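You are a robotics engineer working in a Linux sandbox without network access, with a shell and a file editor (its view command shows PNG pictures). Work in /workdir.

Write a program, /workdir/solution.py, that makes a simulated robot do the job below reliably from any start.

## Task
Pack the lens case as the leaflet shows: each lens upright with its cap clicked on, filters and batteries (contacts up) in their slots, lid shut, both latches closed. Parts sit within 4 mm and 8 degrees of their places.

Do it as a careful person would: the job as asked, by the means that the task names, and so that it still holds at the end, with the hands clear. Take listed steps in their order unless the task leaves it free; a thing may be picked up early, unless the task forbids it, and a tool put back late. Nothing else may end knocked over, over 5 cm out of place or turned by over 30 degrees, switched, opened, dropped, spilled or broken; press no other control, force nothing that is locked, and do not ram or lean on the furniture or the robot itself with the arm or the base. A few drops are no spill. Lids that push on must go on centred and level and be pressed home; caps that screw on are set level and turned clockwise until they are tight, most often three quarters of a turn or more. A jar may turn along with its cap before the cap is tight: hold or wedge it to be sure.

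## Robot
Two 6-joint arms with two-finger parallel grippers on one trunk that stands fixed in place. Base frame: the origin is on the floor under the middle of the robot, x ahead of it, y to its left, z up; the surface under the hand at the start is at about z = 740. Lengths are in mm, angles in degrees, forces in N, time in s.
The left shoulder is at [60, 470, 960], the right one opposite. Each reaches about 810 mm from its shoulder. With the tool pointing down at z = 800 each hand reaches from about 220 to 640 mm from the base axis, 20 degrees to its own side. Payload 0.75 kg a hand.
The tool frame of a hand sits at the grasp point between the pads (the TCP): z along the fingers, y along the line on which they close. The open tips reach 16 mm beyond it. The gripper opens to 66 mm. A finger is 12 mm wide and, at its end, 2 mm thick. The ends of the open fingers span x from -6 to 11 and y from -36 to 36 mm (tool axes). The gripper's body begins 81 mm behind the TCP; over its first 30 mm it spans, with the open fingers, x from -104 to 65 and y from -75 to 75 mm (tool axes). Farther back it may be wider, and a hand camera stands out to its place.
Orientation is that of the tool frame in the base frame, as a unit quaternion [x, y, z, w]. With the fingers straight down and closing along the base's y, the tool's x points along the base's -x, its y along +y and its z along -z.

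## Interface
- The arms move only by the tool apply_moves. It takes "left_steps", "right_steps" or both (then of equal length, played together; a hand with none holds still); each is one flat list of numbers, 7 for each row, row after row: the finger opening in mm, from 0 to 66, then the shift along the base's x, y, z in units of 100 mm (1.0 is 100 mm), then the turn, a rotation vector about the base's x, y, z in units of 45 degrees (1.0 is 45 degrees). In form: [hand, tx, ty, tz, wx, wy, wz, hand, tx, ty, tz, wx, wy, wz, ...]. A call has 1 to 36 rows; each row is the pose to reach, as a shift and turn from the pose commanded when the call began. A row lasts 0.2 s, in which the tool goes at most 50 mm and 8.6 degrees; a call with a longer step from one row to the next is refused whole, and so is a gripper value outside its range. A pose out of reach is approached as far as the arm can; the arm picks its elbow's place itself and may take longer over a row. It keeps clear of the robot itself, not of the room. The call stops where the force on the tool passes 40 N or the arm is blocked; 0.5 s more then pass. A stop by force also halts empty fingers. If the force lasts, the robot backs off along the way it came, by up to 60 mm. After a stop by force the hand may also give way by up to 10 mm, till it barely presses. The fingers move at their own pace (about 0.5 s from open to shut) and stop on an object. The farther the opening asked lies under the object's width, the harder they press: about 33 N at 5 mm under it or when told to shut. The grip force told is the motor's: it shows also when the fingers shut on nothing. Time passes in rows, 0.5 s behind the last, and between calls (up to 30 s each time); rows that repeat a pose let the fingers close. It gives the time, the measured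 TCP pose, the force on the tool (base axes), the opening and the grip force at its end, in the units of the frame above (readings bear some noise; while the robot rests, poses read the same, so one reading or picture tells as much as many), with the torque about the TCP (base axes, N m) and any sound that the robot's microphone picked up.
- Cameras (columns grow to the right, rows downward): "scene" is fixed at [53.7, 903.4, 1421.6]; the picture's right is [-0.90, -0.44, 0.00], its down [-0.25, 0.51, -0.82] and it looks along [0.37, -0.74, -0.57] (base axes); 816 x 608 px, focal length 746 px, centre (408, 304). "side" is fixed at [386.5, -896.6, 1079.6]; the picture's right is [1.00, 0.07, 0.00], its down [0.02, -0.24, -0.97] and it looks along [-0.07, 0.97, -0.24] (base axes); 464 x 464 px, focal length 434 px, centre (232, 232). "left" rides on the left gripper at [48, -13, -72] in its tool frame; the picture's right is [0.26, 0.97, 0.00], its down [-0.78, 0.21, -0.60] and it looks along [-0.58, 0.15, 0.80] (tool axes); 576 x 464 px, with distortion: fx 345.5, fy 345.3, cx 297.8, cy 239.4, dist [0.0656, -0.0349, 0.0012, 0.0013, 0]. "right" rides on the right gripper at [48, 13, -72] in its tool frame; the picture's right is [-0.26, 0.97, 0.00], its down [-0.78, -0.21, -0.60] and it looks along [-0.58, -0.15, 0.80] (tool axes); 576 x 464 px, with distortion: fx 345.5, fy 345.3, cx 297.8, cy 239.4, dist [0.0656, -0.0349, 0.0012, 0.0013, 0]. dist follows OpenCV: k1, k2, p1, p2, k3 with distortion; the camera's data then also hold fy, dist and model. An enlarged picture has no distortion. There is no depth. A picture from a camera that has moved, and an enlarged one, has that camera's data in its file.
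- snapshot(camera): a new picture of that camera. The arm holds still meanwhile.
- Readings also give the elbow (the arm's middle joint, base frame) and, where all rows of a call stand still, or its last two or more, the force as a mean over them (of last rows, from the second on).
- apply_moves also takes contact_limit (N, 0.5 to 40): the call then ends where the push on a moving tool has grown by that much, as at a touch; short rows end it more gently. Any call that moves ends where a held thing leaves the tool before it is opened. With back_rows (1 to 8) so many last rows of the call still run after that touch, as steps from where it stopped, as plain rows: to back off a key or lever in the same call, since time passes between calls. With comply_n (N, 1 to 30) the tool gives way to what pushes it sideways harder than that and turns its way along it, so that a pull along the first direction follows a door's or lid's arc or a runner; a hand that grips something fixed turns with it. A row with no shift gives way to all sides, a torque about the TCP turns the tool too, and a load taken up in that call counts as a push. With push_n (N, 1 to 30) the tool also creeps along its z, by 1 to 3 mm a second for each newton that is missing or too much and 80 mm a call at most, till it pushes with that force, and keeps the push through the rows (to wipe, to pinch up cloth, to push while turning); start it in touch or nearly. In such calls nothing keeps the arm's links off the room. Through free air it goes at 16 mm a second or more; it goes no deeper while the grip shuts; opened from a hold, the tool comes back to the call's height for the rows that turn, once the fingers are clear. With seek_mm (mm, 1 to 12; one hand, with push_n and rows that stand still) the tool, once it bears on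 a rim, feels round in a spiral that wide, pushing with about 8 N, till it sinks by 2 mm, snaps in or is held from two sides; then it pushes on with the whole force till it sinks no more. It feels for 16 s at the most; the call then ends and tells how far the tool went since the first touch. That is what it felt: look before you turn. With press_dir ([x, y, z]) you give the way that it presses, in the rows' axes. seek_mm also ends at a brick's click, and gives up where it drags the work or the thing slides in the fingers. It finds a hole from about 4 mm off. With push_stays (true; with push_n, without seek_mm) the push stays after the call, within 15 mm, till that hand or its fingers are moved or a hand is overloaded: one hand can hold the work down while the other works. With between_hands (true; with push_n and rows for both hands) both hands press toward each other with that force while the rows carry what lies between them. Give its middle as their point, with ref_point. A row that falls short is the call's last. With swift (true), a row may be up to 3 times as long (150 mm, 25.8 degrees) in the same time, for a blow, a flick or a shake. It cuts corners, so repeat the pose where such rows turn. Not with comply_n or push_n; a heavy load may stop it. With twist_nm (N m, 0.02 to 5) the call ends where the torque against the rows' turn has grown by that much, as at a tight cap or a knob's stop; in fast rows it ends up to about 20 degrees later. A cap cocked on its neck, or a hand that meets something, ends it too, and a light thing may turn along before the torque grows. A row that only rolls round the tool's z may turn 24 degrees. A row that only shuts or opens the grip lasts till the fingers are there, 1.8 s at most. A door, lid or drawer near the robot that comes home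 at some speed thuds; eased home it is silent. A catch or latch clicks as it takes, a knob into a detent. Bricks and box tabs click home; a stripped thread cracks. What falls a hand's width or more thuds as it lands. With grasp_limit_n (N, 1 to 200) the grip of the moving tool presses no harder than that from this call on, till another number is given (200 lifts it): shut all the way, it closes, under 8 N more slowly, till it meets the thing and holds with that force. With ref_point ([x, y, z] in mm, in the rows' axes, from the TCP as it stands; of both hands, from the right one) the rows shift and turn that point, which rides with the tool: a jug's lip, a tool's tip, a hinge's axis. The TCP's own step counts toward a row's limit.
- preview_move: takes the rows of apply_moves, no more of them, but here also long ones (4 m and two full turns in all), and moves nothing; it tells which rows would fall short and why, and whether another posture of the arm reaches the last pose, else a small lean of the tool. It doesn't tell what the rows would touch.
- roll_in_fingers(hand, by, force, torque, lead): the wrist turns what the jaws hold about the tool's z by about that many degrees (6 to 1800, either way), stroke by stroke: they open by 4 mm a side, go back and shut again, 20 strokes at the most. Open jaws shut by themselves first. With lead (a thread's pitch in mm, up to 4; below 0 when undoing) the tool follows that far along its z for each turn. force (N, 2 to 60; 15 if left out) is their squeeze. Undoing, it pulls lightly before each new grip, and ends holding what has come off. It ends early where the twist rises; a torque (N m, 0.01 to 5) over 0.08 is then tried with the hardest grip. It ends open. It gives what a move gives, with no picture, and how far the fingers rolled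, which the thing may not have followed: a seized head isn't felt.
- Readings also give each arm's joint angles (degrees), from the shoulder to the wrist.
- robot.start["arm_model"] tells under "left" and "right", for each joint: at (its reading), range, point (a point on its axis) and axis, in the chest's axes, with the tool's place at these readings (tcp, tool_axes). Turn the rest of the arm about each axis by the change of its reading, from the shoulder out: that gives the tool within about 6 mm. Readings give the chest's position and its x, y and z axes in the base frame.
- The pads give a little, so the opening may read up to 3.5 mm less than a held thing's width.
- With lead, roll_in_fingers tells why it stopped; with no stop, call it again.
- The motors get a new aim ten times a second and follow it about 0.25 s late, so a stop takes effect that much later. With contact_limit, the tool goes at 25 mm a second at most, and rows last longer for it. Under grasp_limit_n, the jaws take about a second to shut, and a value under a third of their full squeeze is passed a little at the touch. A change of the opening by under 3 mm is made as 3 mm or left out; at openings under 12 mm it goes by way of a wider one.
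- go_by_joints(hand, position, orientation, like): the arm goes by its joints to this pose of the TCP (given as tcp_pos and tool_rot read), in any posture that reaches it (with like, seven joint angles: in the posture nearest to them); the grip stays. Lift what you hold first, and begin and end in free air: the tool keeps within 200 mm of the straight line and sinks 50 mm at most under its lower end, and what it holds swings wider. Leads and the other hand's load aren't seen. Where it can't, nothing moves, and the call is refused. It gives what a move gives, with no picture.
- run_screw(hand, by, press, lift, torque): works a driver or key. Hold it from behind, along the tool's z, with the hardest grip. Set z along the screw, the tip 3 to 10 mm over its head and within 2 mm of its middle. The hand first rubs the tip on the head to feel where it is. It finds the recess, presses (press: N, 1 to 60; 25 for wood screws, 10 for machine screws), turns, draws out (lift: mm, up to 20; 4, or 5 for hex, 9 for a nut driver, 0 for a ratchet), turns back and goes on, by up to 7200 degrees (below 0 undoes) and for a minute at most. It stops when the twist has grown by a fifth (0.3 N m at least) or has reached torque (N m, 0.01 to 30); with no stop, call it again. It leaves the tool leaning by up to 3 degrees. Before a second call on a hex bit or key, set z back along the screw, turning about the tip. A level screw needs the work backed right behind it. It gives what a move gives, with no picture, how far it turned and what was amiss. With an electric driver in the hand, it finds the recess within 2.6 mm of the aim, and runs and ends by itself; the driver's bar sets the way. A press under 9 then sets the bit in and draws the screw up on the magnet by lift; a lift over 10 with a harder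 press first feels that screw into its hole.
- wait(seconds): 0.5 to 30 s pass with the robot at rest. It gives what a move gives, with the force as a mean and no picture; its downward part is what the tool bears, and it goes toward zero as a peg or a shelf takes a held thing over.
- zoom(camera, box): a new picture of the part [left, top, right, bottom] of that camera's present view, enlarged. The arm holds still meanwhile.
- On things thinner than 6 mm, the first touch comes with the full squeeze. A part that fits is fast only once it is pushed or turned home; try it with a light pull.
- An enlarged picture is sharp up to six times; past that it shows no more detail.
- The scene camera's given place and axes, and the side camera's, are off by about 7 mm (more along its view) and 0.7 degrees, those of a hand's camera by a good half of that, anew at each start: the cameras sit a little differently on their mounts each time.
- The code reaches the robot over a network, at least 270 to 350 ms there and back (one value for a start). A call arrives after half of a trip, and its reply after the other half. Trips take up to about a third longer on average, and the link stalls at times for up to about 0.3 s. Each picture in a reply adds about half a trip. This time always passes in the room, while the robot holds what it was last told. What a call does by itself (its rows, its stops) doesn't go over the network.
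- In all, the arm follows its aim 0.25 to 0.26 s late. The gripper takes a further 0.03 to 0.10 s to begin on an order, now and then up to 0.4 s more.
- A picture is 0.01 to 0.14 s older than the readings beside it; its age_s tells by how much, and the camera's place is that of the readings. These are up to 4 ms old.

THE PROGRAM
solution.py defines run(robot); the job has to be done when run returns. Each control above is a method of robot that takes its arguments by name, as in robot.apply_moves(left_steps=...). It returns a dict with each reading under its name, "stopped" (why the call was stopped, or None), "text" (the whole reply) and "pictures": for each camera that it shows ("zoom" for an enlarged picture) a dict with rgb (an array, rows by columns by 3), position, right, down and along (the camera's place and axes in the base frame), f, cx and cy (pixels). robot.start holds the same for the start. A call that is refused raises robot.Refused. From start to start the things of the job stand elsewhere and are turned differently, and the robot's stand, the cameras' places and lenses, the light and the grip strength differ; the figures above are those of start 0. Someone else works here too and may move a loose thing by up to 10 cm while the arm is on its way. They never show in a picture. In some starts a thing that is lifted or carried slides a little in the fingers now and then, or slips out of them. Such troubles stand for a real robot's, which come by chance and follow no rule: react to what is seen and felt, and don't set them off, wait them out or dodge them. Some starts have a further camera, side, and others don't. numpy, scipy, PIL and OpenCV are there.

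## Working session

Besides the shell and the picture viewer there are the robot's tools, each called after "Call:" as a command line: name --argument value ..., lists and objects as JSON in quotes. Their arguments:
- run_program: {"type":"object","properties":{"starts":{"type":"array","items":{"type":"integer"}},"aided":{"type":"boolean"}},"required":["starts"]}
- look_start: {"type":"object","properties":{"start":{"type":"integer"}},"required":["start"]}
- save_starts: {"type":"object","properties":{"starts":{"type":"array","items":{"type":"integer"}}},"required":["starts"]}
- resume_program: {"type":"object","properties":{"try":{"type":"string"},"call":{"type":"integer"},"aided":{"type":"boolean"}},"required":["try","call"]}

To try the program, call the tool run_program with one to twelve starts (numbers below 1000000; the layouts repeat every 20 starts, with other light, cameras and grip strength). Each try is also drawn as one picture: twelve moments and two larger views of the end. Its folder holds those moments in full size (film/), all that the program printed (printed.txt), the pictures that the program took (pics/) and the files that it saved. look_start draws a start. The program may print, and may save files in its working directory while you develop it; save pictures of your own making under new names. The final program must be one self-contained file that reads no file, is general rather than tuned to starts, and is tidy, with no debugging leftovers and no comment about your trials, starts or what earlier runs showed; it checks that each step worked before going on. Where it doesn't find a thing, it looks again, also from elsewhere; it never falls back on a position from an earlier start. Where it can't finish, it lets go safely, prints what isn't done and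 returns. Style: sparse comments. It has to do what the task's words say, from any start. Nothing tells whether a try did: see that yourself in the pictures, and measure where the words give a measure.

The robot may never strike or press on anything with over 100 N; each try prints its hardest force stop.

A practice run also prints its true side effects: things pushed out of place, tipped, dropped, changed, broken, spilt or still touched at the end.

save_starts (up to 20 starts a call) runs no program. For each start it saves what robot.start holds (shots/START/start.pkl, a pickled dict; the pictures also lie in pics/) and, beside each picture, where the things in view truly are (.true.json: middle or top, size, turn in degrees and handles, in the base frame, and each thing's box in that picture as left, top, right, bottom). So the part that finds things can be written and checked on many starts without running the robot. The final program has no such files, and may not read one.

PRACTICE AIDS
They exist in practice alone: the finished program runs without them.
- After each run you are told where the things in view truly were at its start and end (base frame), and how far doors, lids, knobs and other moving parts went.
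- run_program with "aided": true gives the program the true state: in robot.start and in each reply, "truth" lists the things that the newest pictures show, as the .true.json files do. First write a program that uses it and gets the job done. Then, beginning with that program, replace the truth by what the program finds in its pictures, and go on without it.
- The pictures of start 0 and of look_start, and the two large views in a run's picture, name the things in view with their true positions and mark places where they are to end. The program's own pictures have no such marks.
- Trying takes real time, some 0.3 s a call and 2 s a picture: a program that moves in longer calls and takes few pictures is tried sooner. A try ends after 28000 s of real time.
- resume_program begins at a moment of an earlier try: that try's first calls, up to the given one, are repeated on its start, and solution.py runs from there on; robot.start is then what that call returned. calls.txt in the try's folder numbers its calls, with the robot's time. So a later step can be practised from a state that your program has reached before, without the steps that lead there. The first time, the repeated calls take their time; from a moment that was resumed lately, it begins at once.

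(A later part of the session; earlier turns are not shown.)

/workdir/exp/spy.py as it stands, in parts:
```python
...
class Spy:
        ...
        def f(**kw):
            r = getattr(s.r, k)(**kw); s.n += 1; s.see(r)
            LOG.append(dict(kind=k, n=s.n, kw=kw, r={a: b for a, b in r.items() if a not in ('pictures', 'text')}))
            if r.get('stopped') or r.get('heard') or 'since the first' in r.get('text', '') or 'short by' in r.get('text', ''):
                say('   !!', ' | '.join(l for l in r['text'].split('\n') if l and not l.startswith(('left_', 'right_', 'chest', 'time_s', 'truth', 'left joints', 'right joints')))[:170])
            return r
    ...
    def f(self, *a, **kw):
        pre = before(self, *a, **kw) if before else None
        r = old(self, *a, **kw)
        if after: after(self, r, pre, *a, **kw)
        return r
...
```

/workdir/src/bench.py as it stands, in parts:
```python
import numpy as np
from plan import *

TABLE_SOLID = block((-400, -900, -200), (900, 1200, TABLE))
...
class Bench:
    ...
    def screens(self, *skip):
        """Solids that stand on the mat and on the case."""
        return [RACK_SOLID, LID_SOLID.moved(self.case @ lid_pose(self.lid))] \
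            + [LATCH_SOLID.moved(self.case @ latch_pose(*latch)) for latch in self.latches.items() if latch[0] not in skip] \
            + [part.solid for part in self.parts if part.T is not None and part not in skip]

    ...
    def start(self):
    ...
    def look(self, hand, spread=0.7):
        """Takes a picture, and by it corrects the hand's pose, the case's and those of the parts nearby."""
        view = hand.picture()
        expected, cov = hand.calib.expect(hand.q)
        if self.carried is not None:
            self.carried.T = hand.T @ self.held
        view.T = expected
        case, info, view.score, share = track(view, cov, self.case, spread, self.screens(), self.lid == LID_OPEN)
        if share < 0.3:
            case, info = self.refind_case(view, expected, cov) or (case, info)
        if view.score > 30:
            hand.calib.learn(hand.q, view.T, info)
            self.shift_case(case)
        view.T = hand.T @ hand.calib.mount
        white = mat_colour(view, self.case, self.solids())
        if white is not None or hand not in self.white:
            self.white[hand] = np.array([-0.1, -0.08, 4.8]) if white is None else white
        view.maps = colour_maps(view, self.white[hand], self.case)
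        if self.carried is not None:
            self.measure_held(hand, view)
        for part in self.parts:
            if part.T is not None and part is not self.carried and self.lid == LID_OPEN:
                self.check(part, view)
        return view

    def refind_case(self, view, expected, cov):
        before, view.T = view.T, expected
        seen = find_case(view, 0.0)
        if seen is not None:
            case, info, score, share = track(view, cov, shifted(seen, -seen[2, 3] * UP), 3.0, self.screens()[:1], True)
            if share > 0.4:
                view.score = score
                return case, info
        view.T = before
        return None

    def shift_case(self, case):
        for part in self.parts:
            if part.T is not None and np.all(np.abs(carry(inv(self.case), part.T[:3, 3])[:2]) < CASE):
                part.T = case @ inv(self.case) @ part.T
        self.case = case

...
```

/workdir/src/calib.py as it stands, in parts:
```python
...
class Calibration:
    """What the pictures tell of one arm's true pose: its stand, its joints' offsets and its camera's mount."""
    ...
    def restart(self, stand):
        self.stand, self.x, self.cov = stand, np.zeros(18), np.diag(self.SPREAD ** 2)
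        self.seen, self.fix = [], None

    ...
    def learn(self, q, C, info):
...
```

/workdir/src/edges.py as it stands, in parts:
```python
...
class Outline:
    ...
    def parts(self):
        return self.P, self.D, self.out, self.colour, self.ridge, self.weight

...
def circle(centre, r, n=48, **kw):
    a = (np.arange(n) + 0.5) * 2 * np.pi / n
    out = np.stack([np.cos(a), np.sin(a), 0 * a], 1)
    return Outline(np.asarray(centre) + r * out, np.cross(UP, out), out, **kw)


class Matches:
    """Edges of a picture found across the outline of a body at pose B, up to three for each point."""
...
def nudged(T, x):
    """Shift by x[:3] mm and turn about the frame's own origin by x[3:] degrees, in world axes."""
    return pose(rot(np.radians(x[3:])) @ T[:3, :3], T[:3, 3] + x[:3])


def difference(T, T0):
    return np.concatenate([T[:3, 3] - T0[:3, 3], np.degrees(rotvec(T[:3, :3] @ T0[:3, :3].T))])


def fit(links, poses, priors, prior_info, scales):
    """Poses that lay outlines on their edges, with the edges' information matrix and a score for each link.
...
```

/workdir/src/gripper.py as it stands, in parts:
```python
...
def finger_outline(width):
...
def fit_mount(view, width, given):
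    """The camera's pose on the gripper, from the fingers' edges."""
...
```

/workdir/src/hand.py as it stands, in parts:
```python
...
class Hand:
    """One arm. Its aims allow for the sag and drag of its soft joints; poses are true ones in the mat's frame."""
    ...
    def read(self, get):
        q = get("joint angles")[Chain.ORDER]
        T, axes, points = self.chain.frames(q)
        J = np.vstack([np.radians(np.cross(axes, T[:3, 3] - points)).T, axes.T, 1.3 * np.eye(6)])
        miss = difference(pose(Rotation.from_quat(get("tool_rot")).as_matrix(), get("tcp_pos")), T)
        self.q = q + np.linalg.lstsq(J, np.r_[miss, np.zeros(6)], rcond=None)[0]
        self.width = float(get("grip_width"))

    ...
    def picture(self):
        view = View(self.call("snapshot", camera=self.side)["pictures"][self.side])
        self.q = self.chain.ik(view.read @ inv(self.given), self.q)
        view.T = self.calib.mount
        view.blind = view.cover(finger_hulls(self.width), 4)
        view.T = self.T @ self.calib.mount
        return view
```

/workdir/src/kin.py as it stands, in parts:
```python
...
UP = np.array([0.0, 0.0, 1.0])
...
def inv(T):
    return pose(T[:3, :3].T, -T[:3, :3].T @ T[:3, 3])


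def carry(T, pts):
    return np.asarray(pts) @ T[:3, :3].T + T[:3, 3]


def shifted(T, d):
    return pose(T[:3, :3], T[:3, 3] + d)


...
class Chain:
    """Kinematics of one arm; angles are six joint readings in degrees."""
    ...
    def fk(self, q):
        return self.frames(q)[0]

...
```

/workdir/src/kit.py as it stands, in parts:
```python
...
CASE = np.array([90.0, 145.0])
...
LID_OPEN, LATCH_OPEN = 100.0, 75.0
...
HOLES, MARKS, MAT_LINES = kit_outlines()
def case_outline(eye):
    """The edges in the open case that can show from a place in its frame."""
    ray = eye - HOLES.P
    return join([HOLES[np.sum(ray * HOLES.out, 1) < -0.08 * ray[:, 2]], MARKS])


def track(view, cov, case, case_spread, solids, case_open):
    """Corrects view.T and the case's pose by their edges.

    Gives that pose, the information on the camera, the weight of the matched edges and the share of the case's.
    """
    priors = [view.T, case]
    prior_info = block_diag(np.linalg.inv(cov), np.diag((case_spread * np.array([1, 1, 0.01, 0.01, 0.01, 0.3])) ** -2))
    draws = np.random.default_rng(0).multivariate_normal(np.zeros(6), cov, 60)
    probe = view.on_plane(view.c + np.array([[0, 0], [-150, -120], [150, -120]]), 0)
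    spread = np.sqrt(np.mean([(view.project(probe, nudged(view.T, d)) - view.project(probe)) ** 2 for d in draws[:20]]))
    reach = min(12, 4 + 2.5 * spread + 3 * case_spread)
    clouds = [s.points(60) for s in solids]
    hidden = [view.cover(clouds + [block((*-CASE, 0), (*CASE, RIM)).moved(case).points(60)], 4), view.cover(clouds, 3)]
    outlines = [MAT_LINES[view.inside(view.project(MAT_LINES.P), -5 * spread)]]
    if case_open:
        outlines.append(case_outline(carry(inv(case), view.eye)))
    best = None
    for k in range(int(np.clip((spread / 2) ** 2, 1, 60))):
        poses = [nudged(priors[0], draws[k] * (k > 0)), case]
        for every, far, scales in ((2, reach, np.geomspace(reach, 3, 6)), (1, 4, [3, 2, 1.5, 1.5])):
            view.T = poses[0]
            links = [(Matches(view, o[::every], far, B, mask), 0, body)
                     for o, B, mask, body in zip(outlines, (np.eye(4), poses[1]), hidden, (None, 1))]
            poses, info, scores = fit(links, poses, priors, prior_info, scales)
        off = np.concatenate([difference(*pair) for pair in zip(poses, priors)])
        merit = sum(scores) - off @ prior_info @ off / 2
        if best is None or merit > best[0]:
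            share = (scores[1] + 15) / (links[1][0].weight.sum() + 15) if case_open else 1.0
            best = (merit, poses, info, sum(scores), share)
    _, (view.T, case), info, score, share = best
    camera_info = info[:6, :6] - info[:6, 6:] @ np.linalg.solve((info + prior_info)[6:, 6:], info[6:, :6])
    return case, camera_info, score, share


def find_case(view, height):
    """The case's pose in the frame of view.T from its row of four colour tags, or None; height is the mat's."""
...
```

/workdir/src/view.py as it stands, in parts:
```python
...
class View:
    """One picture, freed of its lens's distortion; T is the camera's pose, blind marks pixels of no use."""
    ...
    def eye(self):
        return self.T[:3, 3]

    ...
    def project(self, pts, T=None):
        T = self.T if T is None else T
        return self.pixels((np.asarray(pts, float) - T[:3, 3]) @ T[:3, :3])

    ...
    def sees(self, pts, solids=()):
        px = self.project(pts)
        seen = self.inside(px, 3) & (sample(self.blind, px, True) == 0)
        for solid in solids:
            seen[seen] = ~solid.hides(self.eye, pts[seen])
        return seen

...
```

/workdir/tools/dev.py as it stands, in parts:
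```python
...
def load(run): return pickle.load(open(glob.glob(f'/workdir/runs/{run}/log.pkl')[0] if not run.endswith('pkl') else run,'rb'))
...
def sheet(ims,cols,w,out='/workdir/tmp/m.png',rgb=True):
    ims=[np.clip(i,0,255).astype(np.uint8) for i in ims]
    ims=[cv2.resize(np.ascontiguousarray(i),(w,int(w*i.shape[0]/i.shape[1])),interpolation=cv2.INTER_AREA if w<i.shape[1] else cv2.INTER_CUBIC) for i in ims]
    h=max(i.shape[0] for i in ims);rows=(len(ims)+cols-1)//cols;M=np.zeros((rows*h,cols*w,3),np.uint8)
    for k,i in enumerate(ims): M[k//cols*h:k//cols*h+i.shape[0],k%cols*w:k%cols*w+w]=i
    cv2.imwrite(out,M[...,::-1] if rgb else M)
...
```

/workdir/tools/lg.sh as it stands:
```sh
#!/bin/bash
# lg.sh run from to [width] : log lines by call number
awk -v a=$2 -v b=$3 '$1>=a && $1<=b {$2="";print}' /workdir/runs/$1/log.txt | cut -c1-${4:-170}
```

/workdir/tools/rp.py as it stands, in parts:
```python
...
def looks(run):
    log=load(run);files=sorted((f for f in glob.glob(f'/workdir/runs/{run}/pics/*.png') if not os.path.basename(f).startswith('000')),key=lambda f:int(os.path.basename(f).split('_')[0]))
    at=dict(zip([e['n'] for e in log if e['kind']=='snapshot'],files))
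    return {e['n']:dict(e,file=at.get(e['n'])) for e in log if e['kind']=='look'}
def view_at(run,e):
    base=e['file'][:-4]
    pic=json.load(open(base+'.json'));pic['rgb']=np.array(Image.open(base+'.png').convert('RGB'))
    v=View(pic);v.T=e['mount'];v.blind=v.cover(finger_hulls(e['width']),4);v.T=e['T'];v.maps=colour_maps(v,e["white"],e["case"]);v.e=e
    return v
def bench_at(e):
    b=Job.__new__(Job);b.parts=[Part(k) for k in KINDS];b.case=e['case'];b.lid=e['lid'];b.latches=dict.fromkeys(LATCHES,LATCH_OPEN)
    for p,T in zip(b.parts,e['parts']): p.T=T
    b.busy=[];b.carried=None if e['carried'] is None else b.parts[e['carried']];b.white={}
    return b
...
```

```bash
cd /workdir; tools/lg.sh 025_start4 8 27; for s in 0 1 2 5 6 7 8 11 13 16 17; do echo -n "$s: "; tools/lg.sh 025_start$s 8 36 | grep " look" | awk '{printf "%s%s:%s ", $3,$4,$5}'; echo; done
```

```text
8  look l 467 d19.9/3.4 case[0.0, 0.2, 0.0]
9  travel l [-41.6, 44.7, 161.4] h-50 t35 s0 miss [1.7, -0.5, 1.6] cpu 0.0
10  look l 105 d2.4/0.9 case[1.3, -0.2, -0.2]
12  travel l [-80.0, 420.0, 260.0] h0 t10 s180 miss [0.1, -0.4, 2.0] cpu 0.0
15  look r 400 d17.2/3.0 case[0.5, -0.2, -0.0]
16  travel r [-44.7, -46.0, 174.7] h50 t35 s0 miss [-0.7, 0.8, -0.9] cpu 0.0
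17  look r 351 d1.7/0.6 case[0.1, -0.1, -0.0]
19  travel r [-80.0, -420.0, 260.0] h0 t10 s180 miss [0.6, 1.4, 1.6] cpu 0.0
20  travel l [-55.4, 238.1, 219.8] h140 t15 s0 miss [1.3, -1.1, -0.6] cpu 0.0
21  look l 196 d9.1/1.9 case[0.3, 0.1, -0.0]
22  travel l [109.6, 313.5, 219.8] h160 t15 s0 miss [0.3, -0.8, 0.8] cpu 0.0
23  look l 116 d7.3/1.2 case[0.3, 0.7, 0.0]
24  travel l [10.6, 460.9, 217.5] h180 t25 s0 miss [1.1, 0.7, 0.3] cpu 0.0
25  look l 32 d4.1/0.4 case[0.3, 0.7, 0.0]
26  travel l [-118.8, 295.7, 217.5] h140 t25 s0 miss [-0.4, -1.4, 1.2] cpu 0.0
27  look l 168 d2.2/1.7 case[0.3, -0.2, 0.1]
0: l423:d7.4/1.4 l352:d3.3/1.7 r449:d5.6/1.0 r351:d1.6/0.6 l315:d0.8/0.6 l137:d0.9/0.1 l68:d0.5/0.3 l224:d0.4/0.1 r282:d2.4/0.3 r180:d0.6/0.0 r124:d0.1/0.1 r156:d0.5/0.1 
1: l435:d16.6/3.0 l358:d2.6/1.6 r455:d9.0/1.7 r360:d2.2/1.3 l330:d1.7/0.5 l143:d2.8/0.3 l60:d2.0/0.3 l275:d0.9/0.1 r338:d1.8/0.2 r187:d0.3/0.1 r115:d1.4/0.3 r186:d0.4/0.2 
2: l397:d10.1/1.9 l318:d3.0/0.9 r415:d18.8/3.3 r349:d5.5/0.6 l313:d1.0/0.6 l119:d0.7/0.3 l66:d1.3/0.2 l214:d1.0/0.1 r492:d1.6/0.0 r194:d1.1/0.1 r173:d1.2/0.1 r241:d1.0/0.1 
5: l439:d14.9/2.9 l418:d3.6/0.8 r428:d16.9/3.0 r359:d3.4/0.4 l367:d0.5/0.1 l159:d0.4/0.2 l86:d1.5/0.3 l281:d0.9/0.1 r321:d2.3/0.1 r161:d1.1/0.1 r118:d0.8/0.0 r206:d0.6/0.1 
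6: l375:d19.2/2.8 l355:d2.0/0.3 r447:d9.6/1.8 r322:d1.6/0.3 l290:d1.6/0.1 l98:d0.8/0.2 l67:d0.4/0.1 l184:d1.0/0.1 r338:d2.0/0.2 r172:d1.1/0.2 r121:d0.4/0.2 r185:d0.8/0.1 
7: l423:d12.9/2.1 l383:d3.1/0.5 r569:d8.2/1.4 r394:d1.4/0.3 l291:d1.7/0.2 l128:d0.7/0.2 l57:d0.8/0.1 l193:d0.6/0.1 r327:d1.4/0.1 r317:d1.7/0.2 r264:d2.1/0.1 r230:d2.0/0.1 
8: l446:d7.9/1.4 l437:d5.2/2.2 r445:d17.4/3.3 r300:d3.0/1.5 l402:d0.9/0.4 l209:d1.8/0.1 l84:d1.0/0.2 l333:d1.2/0.1 r267:d4.6/0.3 r154:d0.8/0.1 r99:d0.6/0.2 r138:d0.3/0.1 
11: l442:d4.7/0.9 l450:d4.0/1.1 r472:d4.6/0.8 r335:d1.3/0.6 l429:d0.7/0.2 l156:d0.8/0.2 l95:d0.7/0.1 l319:d0.4/0.1 r306:d2.1/0.2 r168:d0.8/0.1 r135:d0.1/0.1 r176:d0.3/0.1 
13: l488:d23.8/3.9 l400:d3.6/0.7 r462:d19.1/3.6 r333:d7.6/1.4 l359:d1.8/0.3 l147:d0.6/0.1 l80:d1.0/0.1 l268:d0.7/0.0 r436:d6.8/0.6 r177:d1.7/0.1 r156:d0.7/0.1 r210:d1.0/0.1 
16: l438:d10.1/1.7 l406:d3.4/0.7 r306:d10.0/1.7 r302:d13.9/2.4 l384:d0.6/0.2 l140:d0.4/0.2 l92:d0.9/0.2 l269:d0.7/0.1 r413:d14.2/0.6 r184:d2.8/0.2 r158:d1.7/0.2 r210:d1.3/0.1 
17: l427:d9.2/1.7 l426:d1.6/0.5 r488:d6.4/1.2 r329:d2.3/0.2 l303:d1.3/0.1 l120:d1.0/0.1 l76:d0.6/0.1 l273:d0.9/0.0 r304:d3.2/0.1 r164:d0.7/0.1 r114:d0.2/0.1 r158:d0.4/0.1 
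```

```bash
cd /workdir; cat >> tools/rp.py <<'E'
def pic_of(f):
    pic=json.load(open(f[:-4]+'.json'));pic['rgb']=np.array(Image.open(f).convert('RGB'));return pic
def draw_kit(v,case=np.eye(4)):
    im=(255*(np.clip(v.img,0,255)/255)**0.7).astype(np.uint8).copy()
    for P,c in ((MAT_LINES.P,(255,0,255)),(carry(case,case_outline(v.eye).P),(0,255,255))):
        for p in v.project(P[v.sees(P)]): cv2.circle(im,tuple(np.round(p).astype(int).tolist()),1,c,-1)
    return im
E
cat > tmp/a5.py <<'E'
exec(open('/workdir/tools/rp.py').read())
ims=[]
for run,ns in (('025_start4',(8,10,21)),('025_start16',(15,18,30))):
    L=looks(run)
    for n in ns:
        n=min(k for k in L if k>=n-1 and L[k]['side']==('left' if '4' in run[-1] else 'right'));ims.append(draw_kit(view_at(run,L[n]),L[n]['case']))
sheet(ims,3,500)
E
python3 tmp/a5.py
```

```text
(no output)
```

View /workdir/tmp/m.png

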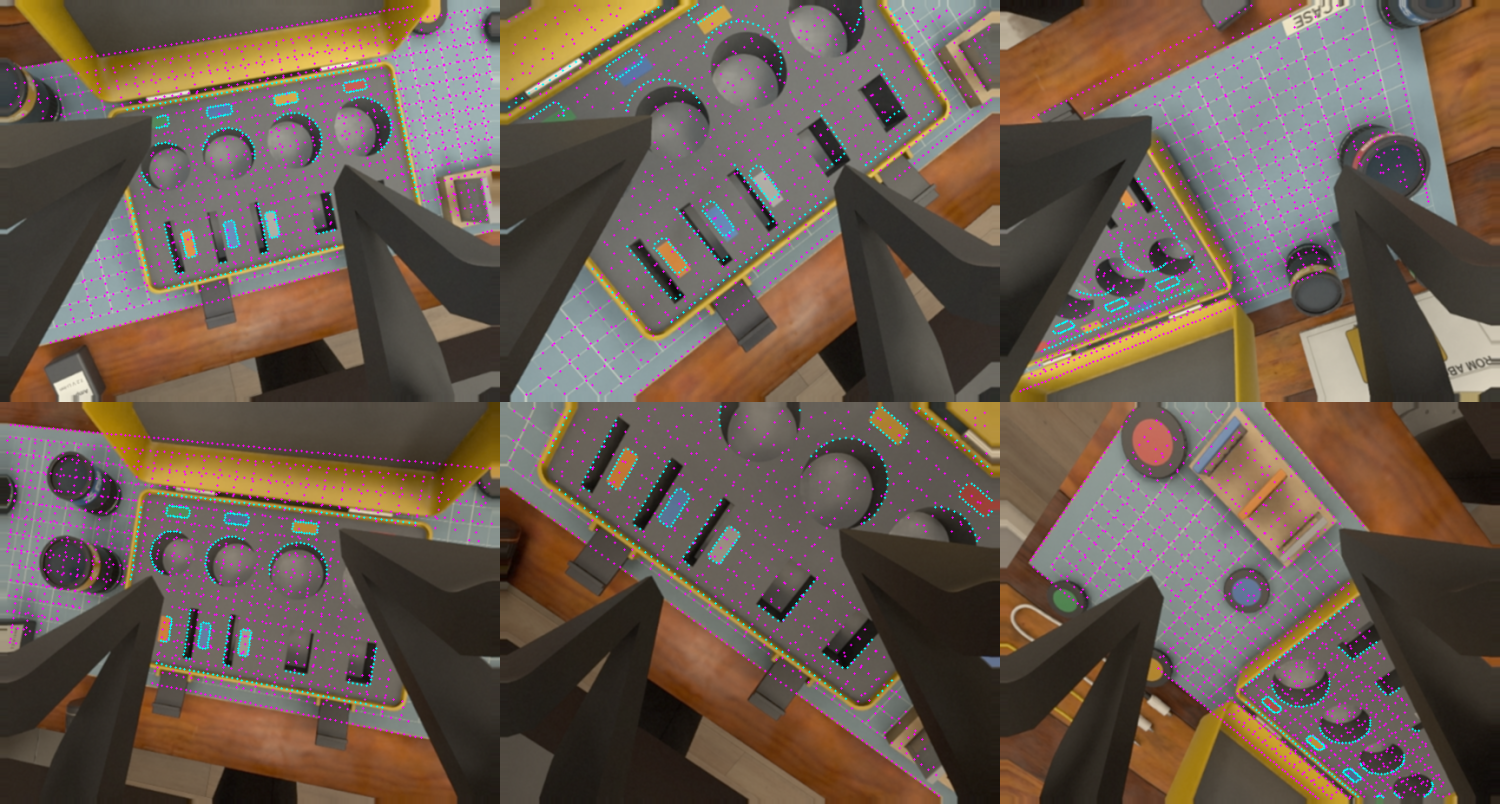

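```bash
cd /workdir; python3 - <<'E'
def sub(f,a,b,n=1):
    s=open(f'src/{f}.py').read()
    assert s.count(a)>=1,(f,a)
    open(f'src/{f}.py','w').write(s.replace(a,b,n))
s=open('src/kit.py').read()
a=s.index('    best = None\n    for k in range(int(np.clip((spread');b=s.index('    _, (view.T, case), info, score, share = best')
s=s[:a]+'''    starts = [nudged(priors[0], draw * (k > 0)) for k, draw in enumerate(draws[:int(np.clip((spread / 2) ** 2, 1, 60))])]
    for T in starts[:4] * (case_open and spread > 3):
        for far in (40, 16):
            view.T = T
            links = [(Matches(view, MARKS, far, case, hidden[1]), 0, 1)]
            (T, _), _, _ = fit(links, [T, case], priors, prior_info, np.geomspace(far, far / 4, 5))
        starts.append(T)
    best = None
    for T in starts:
        poses = [T, case]
        for every, far, scales in ((2, reach, np.geomspace(reach, 3, 6)), (1, 4, [3, 2, 1.5, 1.5])):
            view.T = poses[0]
            links = [(Matches(view, o[::every], far, B, mask), 0, body)
                     for o, B, mask, body in zip(outlines, (np.eye(4), poses[1]), hidden, (None, 1))]
            poses, info, scores = fit(links, poses, priors, prior_info, scales)
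        off = np.concatenate([difference(*pair) for pair in zip(poses, priors)])
        merit = sum(scores) - off @ prior_info @ off / 2
        if best is None or merit > best[0]:
            share = (scores[1] + 15) / (links[1][0].weight.sum() + 15) if case_open else 1.0
            best = (merit, poses, info, sum(scores), share)
'''+s[b:]
open('src/kit.py','w').write(s)
E
cat >> tools/rp.py <<'E'
class Replay:
    """a Job whose hands show the logged pictures"""
    def __init__(s,run):
        s.run=run;s.L=looks(run);s.log=load(run);n=int(run.split('start')[1]);s.b=b=bench_at(s.L[min(s.L)]);b.case=np.eye(4);b.hands=[];b.rng=np.random.default_rng(0)
        files=sorted((f for f in glob.glob(f'/workdir/runs/{run}/pics/*.png') if not os.path.basename(f).startswith('000')),key=lambda f:int(os.path.basename(f).split('_')[0]))
        s.files=dict(zip([e['n'] for e in s.log if e['kind']=='snapshot'],files))
        st=pickle.load(open(f'/workdir/shots/{n%20}/start.pkl','rb'))
        for k,side in enumerate(('left','right')):
            h=Hand.__new__(Hand);h.side=side;h.sign=1-2*k;h.chain=Chain(st['arm_model'][side],np.array(st['chest position']));h.load=0;h.bias=np.zeros(6);h.grip=66.
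            e=next(e for e in s.L.values() if e['side']==side);h.q=e['q'];h.width=e['width']
            h.given=inv(h.chain.fk(e['q']))@View(pic_of(e['file'])).read;h.calib=Calibration(h.chain,e['mount'])
            h.call=lambda c,camera,h=h:{'pictures':{camera:pic_of(h.file)}}
            h.file=s.files[e['n']-1];h.calib.restart(inv(find_case(h.picture(),751)));b.hands.append(h)
    def hand(s,n):
        e=s.L[n];h=s.b.hands[e['side']=='right'];h.q,h.width,h.file,h.load=e['q'],e['width'],e['file'],e['load'];return h
    def state(s,n):
        """calibration as of look n (from the logged camera poses), parts as logged"""
        for k,e in s.L.items():
            if k<=n and e['score']>60 and (k<40 or k>n-60):
                h=s.hand(k);h.calib.learn(e['q'],e['T'],np.diag([4,4,4,100,100,100.]))
        e=s.L[n];b=s.b;b.case=e['case'];b.lid=e['lid']
        for p,T in zip(b.parts,e['parts']): p.T=T;p.packed=T is not None and bool(np.all(np.abs(T[:2,3])<CASE)) and T[2,3]<90
        b.carried=None if e['carried'] is None else b.parts[e['carried']]
        return b
E
cat > tmp/a6.py <<'E'
exec(open('/workdir/tools/rp.py').read())
import bench
old=bench.track;last=[0]
def tr(*a):
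    r=old(*a);last[0]=r;return r
bench.track=tr
for run in sys.argv[1:]:
    R=Replay(run);print(run[4:],end=': ');t0=time.time()
    for n,e in R.L.items():
        if n>36: break
        h=R.hand(n);v=R.b.look(h,0.3 if not h.calib.seen else 0.7);d=np.linalg.norm(v.T[:3,3]-e['T'][:3,3])
        print(f"{v.score:.0f}/{last[0][3]:.2f}"+(f"(d{d:.0f})" if d>2 else ''),end=' ')
    print('%.0fs'%(time.time()-t0))
E
python3 tmp/a6.py $(ls runs | grep ^025)
```

```text
start0: Traceback (most recent call last):
  File "/workdir/tmp/a6.py", line 11, in <module>
    h=R.hand(n);v=R.b.look(h,0.3 if not h.calib.seen else 0.7);d=np.linalg.norm(v.T[:3,3]-e['T'][:3,3])
                  ~~~~~~~~^^^^^^^^^^^^^^^^^^^^^^^^^^^^^^^^^^^^
  File "/workdir/src/bench.py", line 113, in look
    case, info, view.score, share = track(view, cov, self.case, spread, self.screens(), self.lid == LID_OPEN)
                                    ~~~~~^^^^^^^^^^^^^^^^^^^^^^^^^^^^^^^^^^^^^^^^^^^^^^^^^^^^^^^^^^^^^^^^^^^^
  File "/workdir/tmp/a6.py", line 5, in tr
    r=old(*a);last[0]=r;return r
  File "/workdir/src/kit.py", line 81, in track
    for T in starts[:4] * (case_open and spread > 3):
             ~~~~~~~~~~~^~~~~~~~~~~~~~~~~~~~~~~~~~~~
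TypeError: can't multiply sequence by non-int of type 'numpy.bool'
```

```bash
cd /workdir; sed -i 's/for T in starts\[:4\] \* (case_open and spread > 3):/for T in starts[:4] if case_open and spread > 3 else []:/' src/kit.py; python3 tmp/a6.py $(ls runs | grep ^025)
```

```text
start0: 423/0.93 353/0.98 455/0.93 351/0.97 315/0.86 137/0.98 68/1.00 224/0.95 282/0.88 180/0.92 124/1.00 156/1.00 3s
start1: 435/0.92 359/0.99 456/0.92 360/0.99 330/0.93 143/1.00 60/1.00 275/0.93 338/0.88 187/0.92 115/1.00 186/1.00 3s
start11: 442/0.94 450/0.99 469/0.93 335/0.98 429/0.89 156/1.00 95/1.00 319/0.98 307/0.87 168/1.00 135/1.00 176/1.00 3s
start13: 490/0.94 400/0.99 461/0.93 333/0.95 359/0.95 147/1.00 80/1.00 268/0.98 435/0.92 177/0.89 156/1.00 210/1.00 3s
start16: 438/0.93 406/0.99 431/0.93(d14) 313/0.99 384/0.88 140/0.97 92/1.00 269/0.97 413/0.92 185/1.00 159/1.00 212/1.00 3s
start17: 427/0.94 426/0.98 488/0.95 329/0.99 303/0.89 120/1.00 76/1.00 273/0.91 304/0.88 164/0.94 114/1.00 158/1.00 3s
start2: 397/0.92 318/0.97 467/0.97 349/0.99 314/0.86 119/1.00 66/1.00 214/0.92 493/0.94 195/0.98 173/1.00 241/1.00 3s
start4: 467/0.93 366/0.99(d4) 404/0.91 353/0.99 442/0.99(d15) 175/1.00(d24) 111/1.00(d28) 386/0.99(d17) 341/0.87 150/1.00 117/1.00 166/1.00 3s
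start5: 439/0.92 418/0.97 427/0.92 359/0.99 367/0.87 159/1.00 86/1.00 280/0.99 321/0.88 161/1.00 118/1.00 206/1.00 3s
start6: 376/0.94 355/0.97 446/0.97 322/1.00 290/0.86 98/1.00 67/1.00 184/0.90 338/0.95 172/1.00 121/1.00 185/1.00 3s
start7: 423/0.90 383/0.96 569/0.94 394/0.99 291/0.92 128/1.00 57/1.00 193/1.00 327/0.88 317/0.99 264/0.98 230/1.00 3s
start8: 446/0.94 438/0.99 450/0.91 300/0.98 402/0.89 209/1.00 84/1.00 333/0.99 267/0.86 154/0.92 99/1.00 138/1.00 3s
```

```bash
cd /workdir; python3 - <<'E'
def sub(f,a,b,n=1):
    s=open(f'src/{f}.py').read()
    assert s.count(a)>=1,(f,a)
    open(f'src/{f}.py','w').write(s.replace(a,b,n))
sub('kit','''    starts = [nudged(priors[0], draw * (k > 0)) for k, draw in enumerate(draws[:int(np.clip((spread / 2) ** 2, 1, 60))])]
    for T in starts[:4] if case_open and spread > 3 else []:
        for far in (40, 16):
            view.T = T
            links = [(Matches(view, MARKS, far, case, hidden[1]), 0, 1)]
            (T, _), _, _ = fit(links, [T, case], priors, prior_info, np.geomspace(far, far / 4, 5))
        starts.append(T)
    best = None
    for T in starts:
        poses = [T, case]
''','''    count = int(np.clip((spread / 2) ** 2, 1, 60))
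    starts = [[nudged(priors[0], draw * (k > 0)), case] for k, draw in enumerate(draws[:count])]
    for poses in starts[:4] if case_open and spread + case_spread > 3.5 else []:
        for far in (40, 16):
            view.T = poses[0]
            links = [(Matches(view, MARKS, far, poses[1], hidden[1]), 0, 1)]
            poses = fit(links, poses, priors, prior_info, np.geomspace(far, far / 4, 5))[0]
        starts.append(poses)
    best = None
    for poses in starts:
''')
sub('bench','''        view.T = expected
        case, info, view.score, share = track(view, cov, self.case, spread, self.screens(), self.lid == LID_OPEN)
        if share < 0.3:
            case, info = self.refind_case(view, expected, cov) or (case, info)
        if view.score > 30:
            hand.calib.learn(hand.q, view.T, info)
            self.shift_case(case)
''','''        fix = self.place_view(view, expected, cov, spread)
        view.score = fix.score if fix.share > 0.4 else 0
        if view.score > 30:
            hand.calib.learn(hand.q, fix.camera, fix.info)
            self.shift_case(fix.case)
''')
s=open('src/bench.py').read()
a=s.index('    def refind_case');b=s.index('    def shift_case')
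s=s[:a]+'''    def place_view(self, view, expected, cov, spread):
        """Tracks the camera; where the case does not match, it may have been moved a little or far."""
        def attempt(case, spread, screens):
            view.T = expected
            return track(view, cov, case, spread, screens, self.lid == LID_OPEN)

        best = attempt(self.case, spread, self.screens())
        if best.share < 0.65:
            others = [attempt(self.case, 5.0, self.screens())]
            view.T = expected
            seen = find_case(view, 0.0)
            if seen is not None:
                others.append(attempt(shifted(seen, -seen[2, 3] * UP), 4.0, self.screens()[:1]))
            better = [fix for fix in others if fix.share > best.share + 0.15 and fix.score > best.score + 15]
            best = max(better, key=lambda fix: fix.score, default=best)
        return best

'''+s[b:]
open('src/bench.py','w').write(s)
s=open('src/kit.py').read()
s=s.replace('''    """Corrects view.T and the case's pose by their edges.

    Gives that pose, the information on the camera, the weight of the matched edges and the share of the case's.
    """''','''    """The poses of the camera and the case, from their edges near view.T."""''')
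s=s.replace('''    _, (view.T, case), info, score, share = best''','''    _, poses, info, score, share = best''')
s=s.replace('return case, camera_info, score, share','return Fix(*poses, camera_info, score, share)')
s=s.replace('''def track(view''','''# info is on the camera's pose, score the weight of all matched edges, share the matched part of the case's.
Fix = namedtuple("Fix", "camera case info score share")


def track(view''').replace('import numpy as np\n','import numpy as np\nfrom collections import namedtuple\n')
open('src/kit.py','w').write(s)
E
cat > tmp/a7.py <<'E'
exec(open('/workdir/tools/rp.py').read())
for run,lo,hi in (('025_start13',86,215),):
    R=Replay(run);c=R.b.hands
    for e in R.log:
        if e['kind']=='follow' and e['fine'] and lo<e['n']<hi:
            h=c[e['side']=='right'];r=[x for x in R.log if x.get('n')==e['n'] and 'r' in x][0]['r']
            print(e['n'],e['side'][0],(h.chain.fk(e['q'])-h.chain.fk(e['goal']))[:3,3],e['q']-e['goal'],'z',round(h.chain.fk(e['goal'])[2,3]),r[e['side']+'_force'])
E
python3 tmp/a7.py
```

```text
89 l [-0.22  0.89 -0.9 ] [-0.08 -0.07  0.31 -0.04 -0.22 -0.13] z 851 [2.0, -0.1, 0.7]
97 l [4.67 1.74 2.25] [-0.29 -0.18 -0.4  -0.23 -0.37 -0.08] z 814 [-2.6, -0.2, 2.2]
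103 l [ 0.71 -0.28  0.16] [-0.    0.27 -0.51  0.03  0.36  0.11] z 850 [-2.1, 1.0, 1.8]
109 l [ 0.27  0.46 -0.86] [-0.16  0.12  0.04  0.26 -0.07 -0.39] z 813 [6.1, -2.4, -2.9]
113 l [ 1.05 -1.35  2.01] [-0.01 -0.04 -0.2   0.11 -0.2   0.15] z 861 [0.9, -1.8, -0.8]
139 l [-2.45  0.82 -2.14] [ 0.02  0.07  0.48 -0.14 -0.16 -0.07] z 853 [-0.8, 0.2, 2.0]
143 l [-0.95 -0.79  0.03] [0.07 0.04 0.03 0.15 0.16 0.05] z 821 [-1.4, 0.0, 1.7]
147 l [ 1.37 -0.98  2.45] [ 0.06 -0.17  0.04 -0.45 -0.48  0.36] z 866 [0.2, 0.8, -1.0]
168 r [-0.19  1.59  0.46] [ 0.19 -0.12  0.12 -0.   -0.18  0.26] z 841 [-0.9, 0.1, 2.3]
174 r [1.87 1.49 5.58] [ 0.06 -0.47 -0.34  0.14  0.46  0.36] z 763 [-8.9, -1.4, 9.3]
180 r [ 0.77  0.49 -0.2 ] [ 0.07  0.09 -0.12 -0.1  -0.11  0.03] z 841 [-0.7, -0.4, 2.1]
186 r [1.47 0.5  5.17] [ 0.05 -0.49 -0.22 -0.12  0.43  0.01] z 763 [-1.9, 0.4, 9.3]
192 r [-0.27  1.21  0.51] [ 0.13 -0.09  0.05  0.05 -0.04  0.22] z 841 [1.3, 1.9, 1.6]
200 r [ 0.47 -0.08  5.  ] [-0.04 -0.58  0.01  0.04  0.43  0.02] z 764 [-7.1, -1.4, 10.1]
206 r [-0.27 -0.71 -1.01] [-0.02  0.17 -0.11 -0.14  0.19  0.22] z 841 [0.7, 1.2, 1.1]
212 r [0.5  0.95 5.07] [ 0.11 -0.52 -0.14 -0.08  0.54  0.02] z 764 [-3.4, -0.9, 7.9]
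```

```bash
cd /workdir; cat > tmp/a8.py <<'E'
exec(open('/workdir/tools/rp.py').read())
ims=[]
for run in sys.argv[1:]:
    R=Replay(run);out=run[4:]
    for k,h in enumerate(R.b.hands):
        ns=[n for n,e in R.L.items() if e['side']==h.side and n<37]
        m0=h.calib.mount;ms=[]
        for n in ns[:4]:
            v=View(pic_of(R.L[n]['file']));m=fit_mount(v,R.L[n]['width'],h.given);ms.append(difference(m,m0)[:3])
        out+=f" | {h.side[0]} off {difference(m0,h.given)[:3].round(1)} others {np.median(ms,0).round(1)} sd {np.std(ms,0).max():.1f}"
        if run.endswith('13') and k==1:
            for f in (R.files[4],R.L[ns[0]]['file']):
                v=View(pic_of(f));v.T=m0;im=(255*(np.clip(v.img,0,255)/255)**0.6).astype(np.uint8).copy()
                for p in v.project(finger_outline(65.9).P): cv2.circle(im,tuple(np.round(p).astype(int).tolist()),1,(0,255,255),-1)
                ims.append(im)
    print(out)
sheet(ims,2,576)
E
python3 tmp/a8.py $(ls runs | grep ^025)
```

```text
start0 | l off [ 4.3 -3.8 -8.1] others [0.  0.1 0.1] sd 0.1 | r off [-0.2  2.7 -1.8] others [0. 0. 0.] sd 0.1
start1 | l off [ 1.1 -0.1 -3.1] others [0. 0. 0.] sd 0.0 | r off [-1.7 -2.4 -0. ] others [ 0. -0. -0.] sd 0.0
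start11 | l off [ 2.1  2.1 -6.2] others [ 0.1 -0.   0.3] sd 0.1 | r off [-0.7  1.9  0.8] others [ 0.  0. -0.] sd 0.0
start13 | l off [ 1.7 -0.5  1.8] others [-0. -0. -0.] sd 0.0 | r off [-1.5 -2.7  1.4] others [-2.1 -1.8 -1.6] sd 1.9
start16 | l off [-3.3 -3.5  3.9] others [-0.  -0.1 -0. ] sd 0.0 | r off [ 1.9  4.8 -4.4] others [-0.  0. -0.] sd 0.1
start17 | l off [-7.6  1.5 11.2] others [-0.5 -0.2 -6.4] sd 3.3 | r off [1.1 0.1 2.6] others [-0. -0. -0.] sd 0.1
start2 | l off [-2.9 -0.1 -2.1] others [-0.1  0.1 -0. ] sd 0.0 | r off [ 1.1 -2.9 -0. ] others [-0.  -0.  -0.1] sd 0.0
start4 | l off [ 0.8  4.  -5.2] others [ 0.  0. -0.] sd 0.0 | r off [-2.8 -0.2  8.4] others [-0.  0. -0.] sd 0.1
start5 | l off [-0.7  0.4 -2.6] others [-0.   0.1 -0. ] sd 0.1 | r off [-1.2  1.5 -2.5] others [-0. -0. -0.] sd 0.1
start6 | l off [-0.9 -1.5 -5.3] others [ 0.   0.1 -0.1] sd 0.1 | r off [-1.8  1.5 -2.2] others [ 0. -0. -0.] sd 0.0
start7 | l off [ 0.8 -1.7 -4.6] others [-0.   0.   0.1] sd 0.0 | r off [1.5 2.  0.1] others [ 0. -0. -0.] sd 0.0
start8 | l off [ 3.5  2.2 -2.1] others [-0.   0.1 -0. ] sd 0.1 | r off [-0.6  2.4  7.4] others [ 0.  -0.1 -0. ] sd 0.0
```

View /workdir/tmp/m.png

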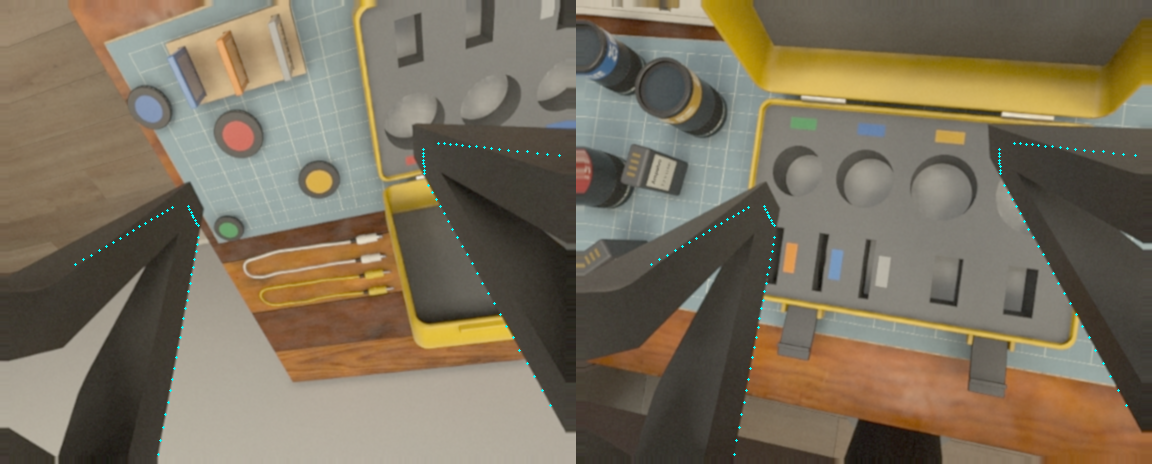

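```bash
cd /workdir && ls src tools exp tmp runs | head -150 && wc -l src/*.py
```

```text
exp:
basic.py
e1.py
e10.py
e11.py
e12.py
e13.py
e14.py
e15.py
e16.py
e2.py
e3.py
e4.py
e5.py
e6.py
e7.py
e8.py
e9.py
lab.py
spy.py

runs:
002_start7
003_start0
004_start0
004_start3
005_start0
005_start3
006_start0
007_start0
008_start0
009_start0
010_start0
011_start0
012_start0
013_start0
014_start0
015_start0
016_start0
017_start0
018_start0
019_start0
020_start0
020_start7
021_start0
021_start7
022_start11
022_start16
022_start17
022_start6
022_start7
022_start8
023_start0
024_start3
024_start9
025_start0
025_start1
025_start11
025_start13
025_start16
025_start17
025_start2
025_start4
025_start5
025_start6
025_start7
025_start8

src:
bench.py
calib.py
edges.py
gripper.py
hand.py
job.py
kin.py
kit.py
parts.py
plan.py
search.py
shapes.py
shut.py
view.py

tmp:
G.pkl
G3.pkl
a1.py
a2.py
a3.py
a4.py
a5.py
a6.py
a7.py
a8.py
colours.pkl
colours2.pkl
creep.py
e3.py
err.py
m.png
mounts.pkl
poses.pkl
poses2.pkl
poses3.pkl
stiff.py
t.py
t1.py
t10.py
t11.py
t2.py
t3.py
t4.py
t5.py
t6.py
t7.py
t8.py
t9.py

tools:
b.sh
ba.py
ba2.py
ba3.py
build.py
dev.py
fake.py
fing.py
layouts.py
layouts2.py
lg.sh
mont.py
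rp.py
sm.py
  278 src/bench.py
   69 src/calib.py
  131 src/edges.py
   68 src/gripper.py
  212 src/hand.py
  265 src/job.py
  119 src/kin.py
  133 src/kit.py
  155 src/parts.py
  215 src/plan.py
  155 src/search.py
   95 src/shapes.py
  135 src/shut.py
   67 src/view.py
 2097 total
```

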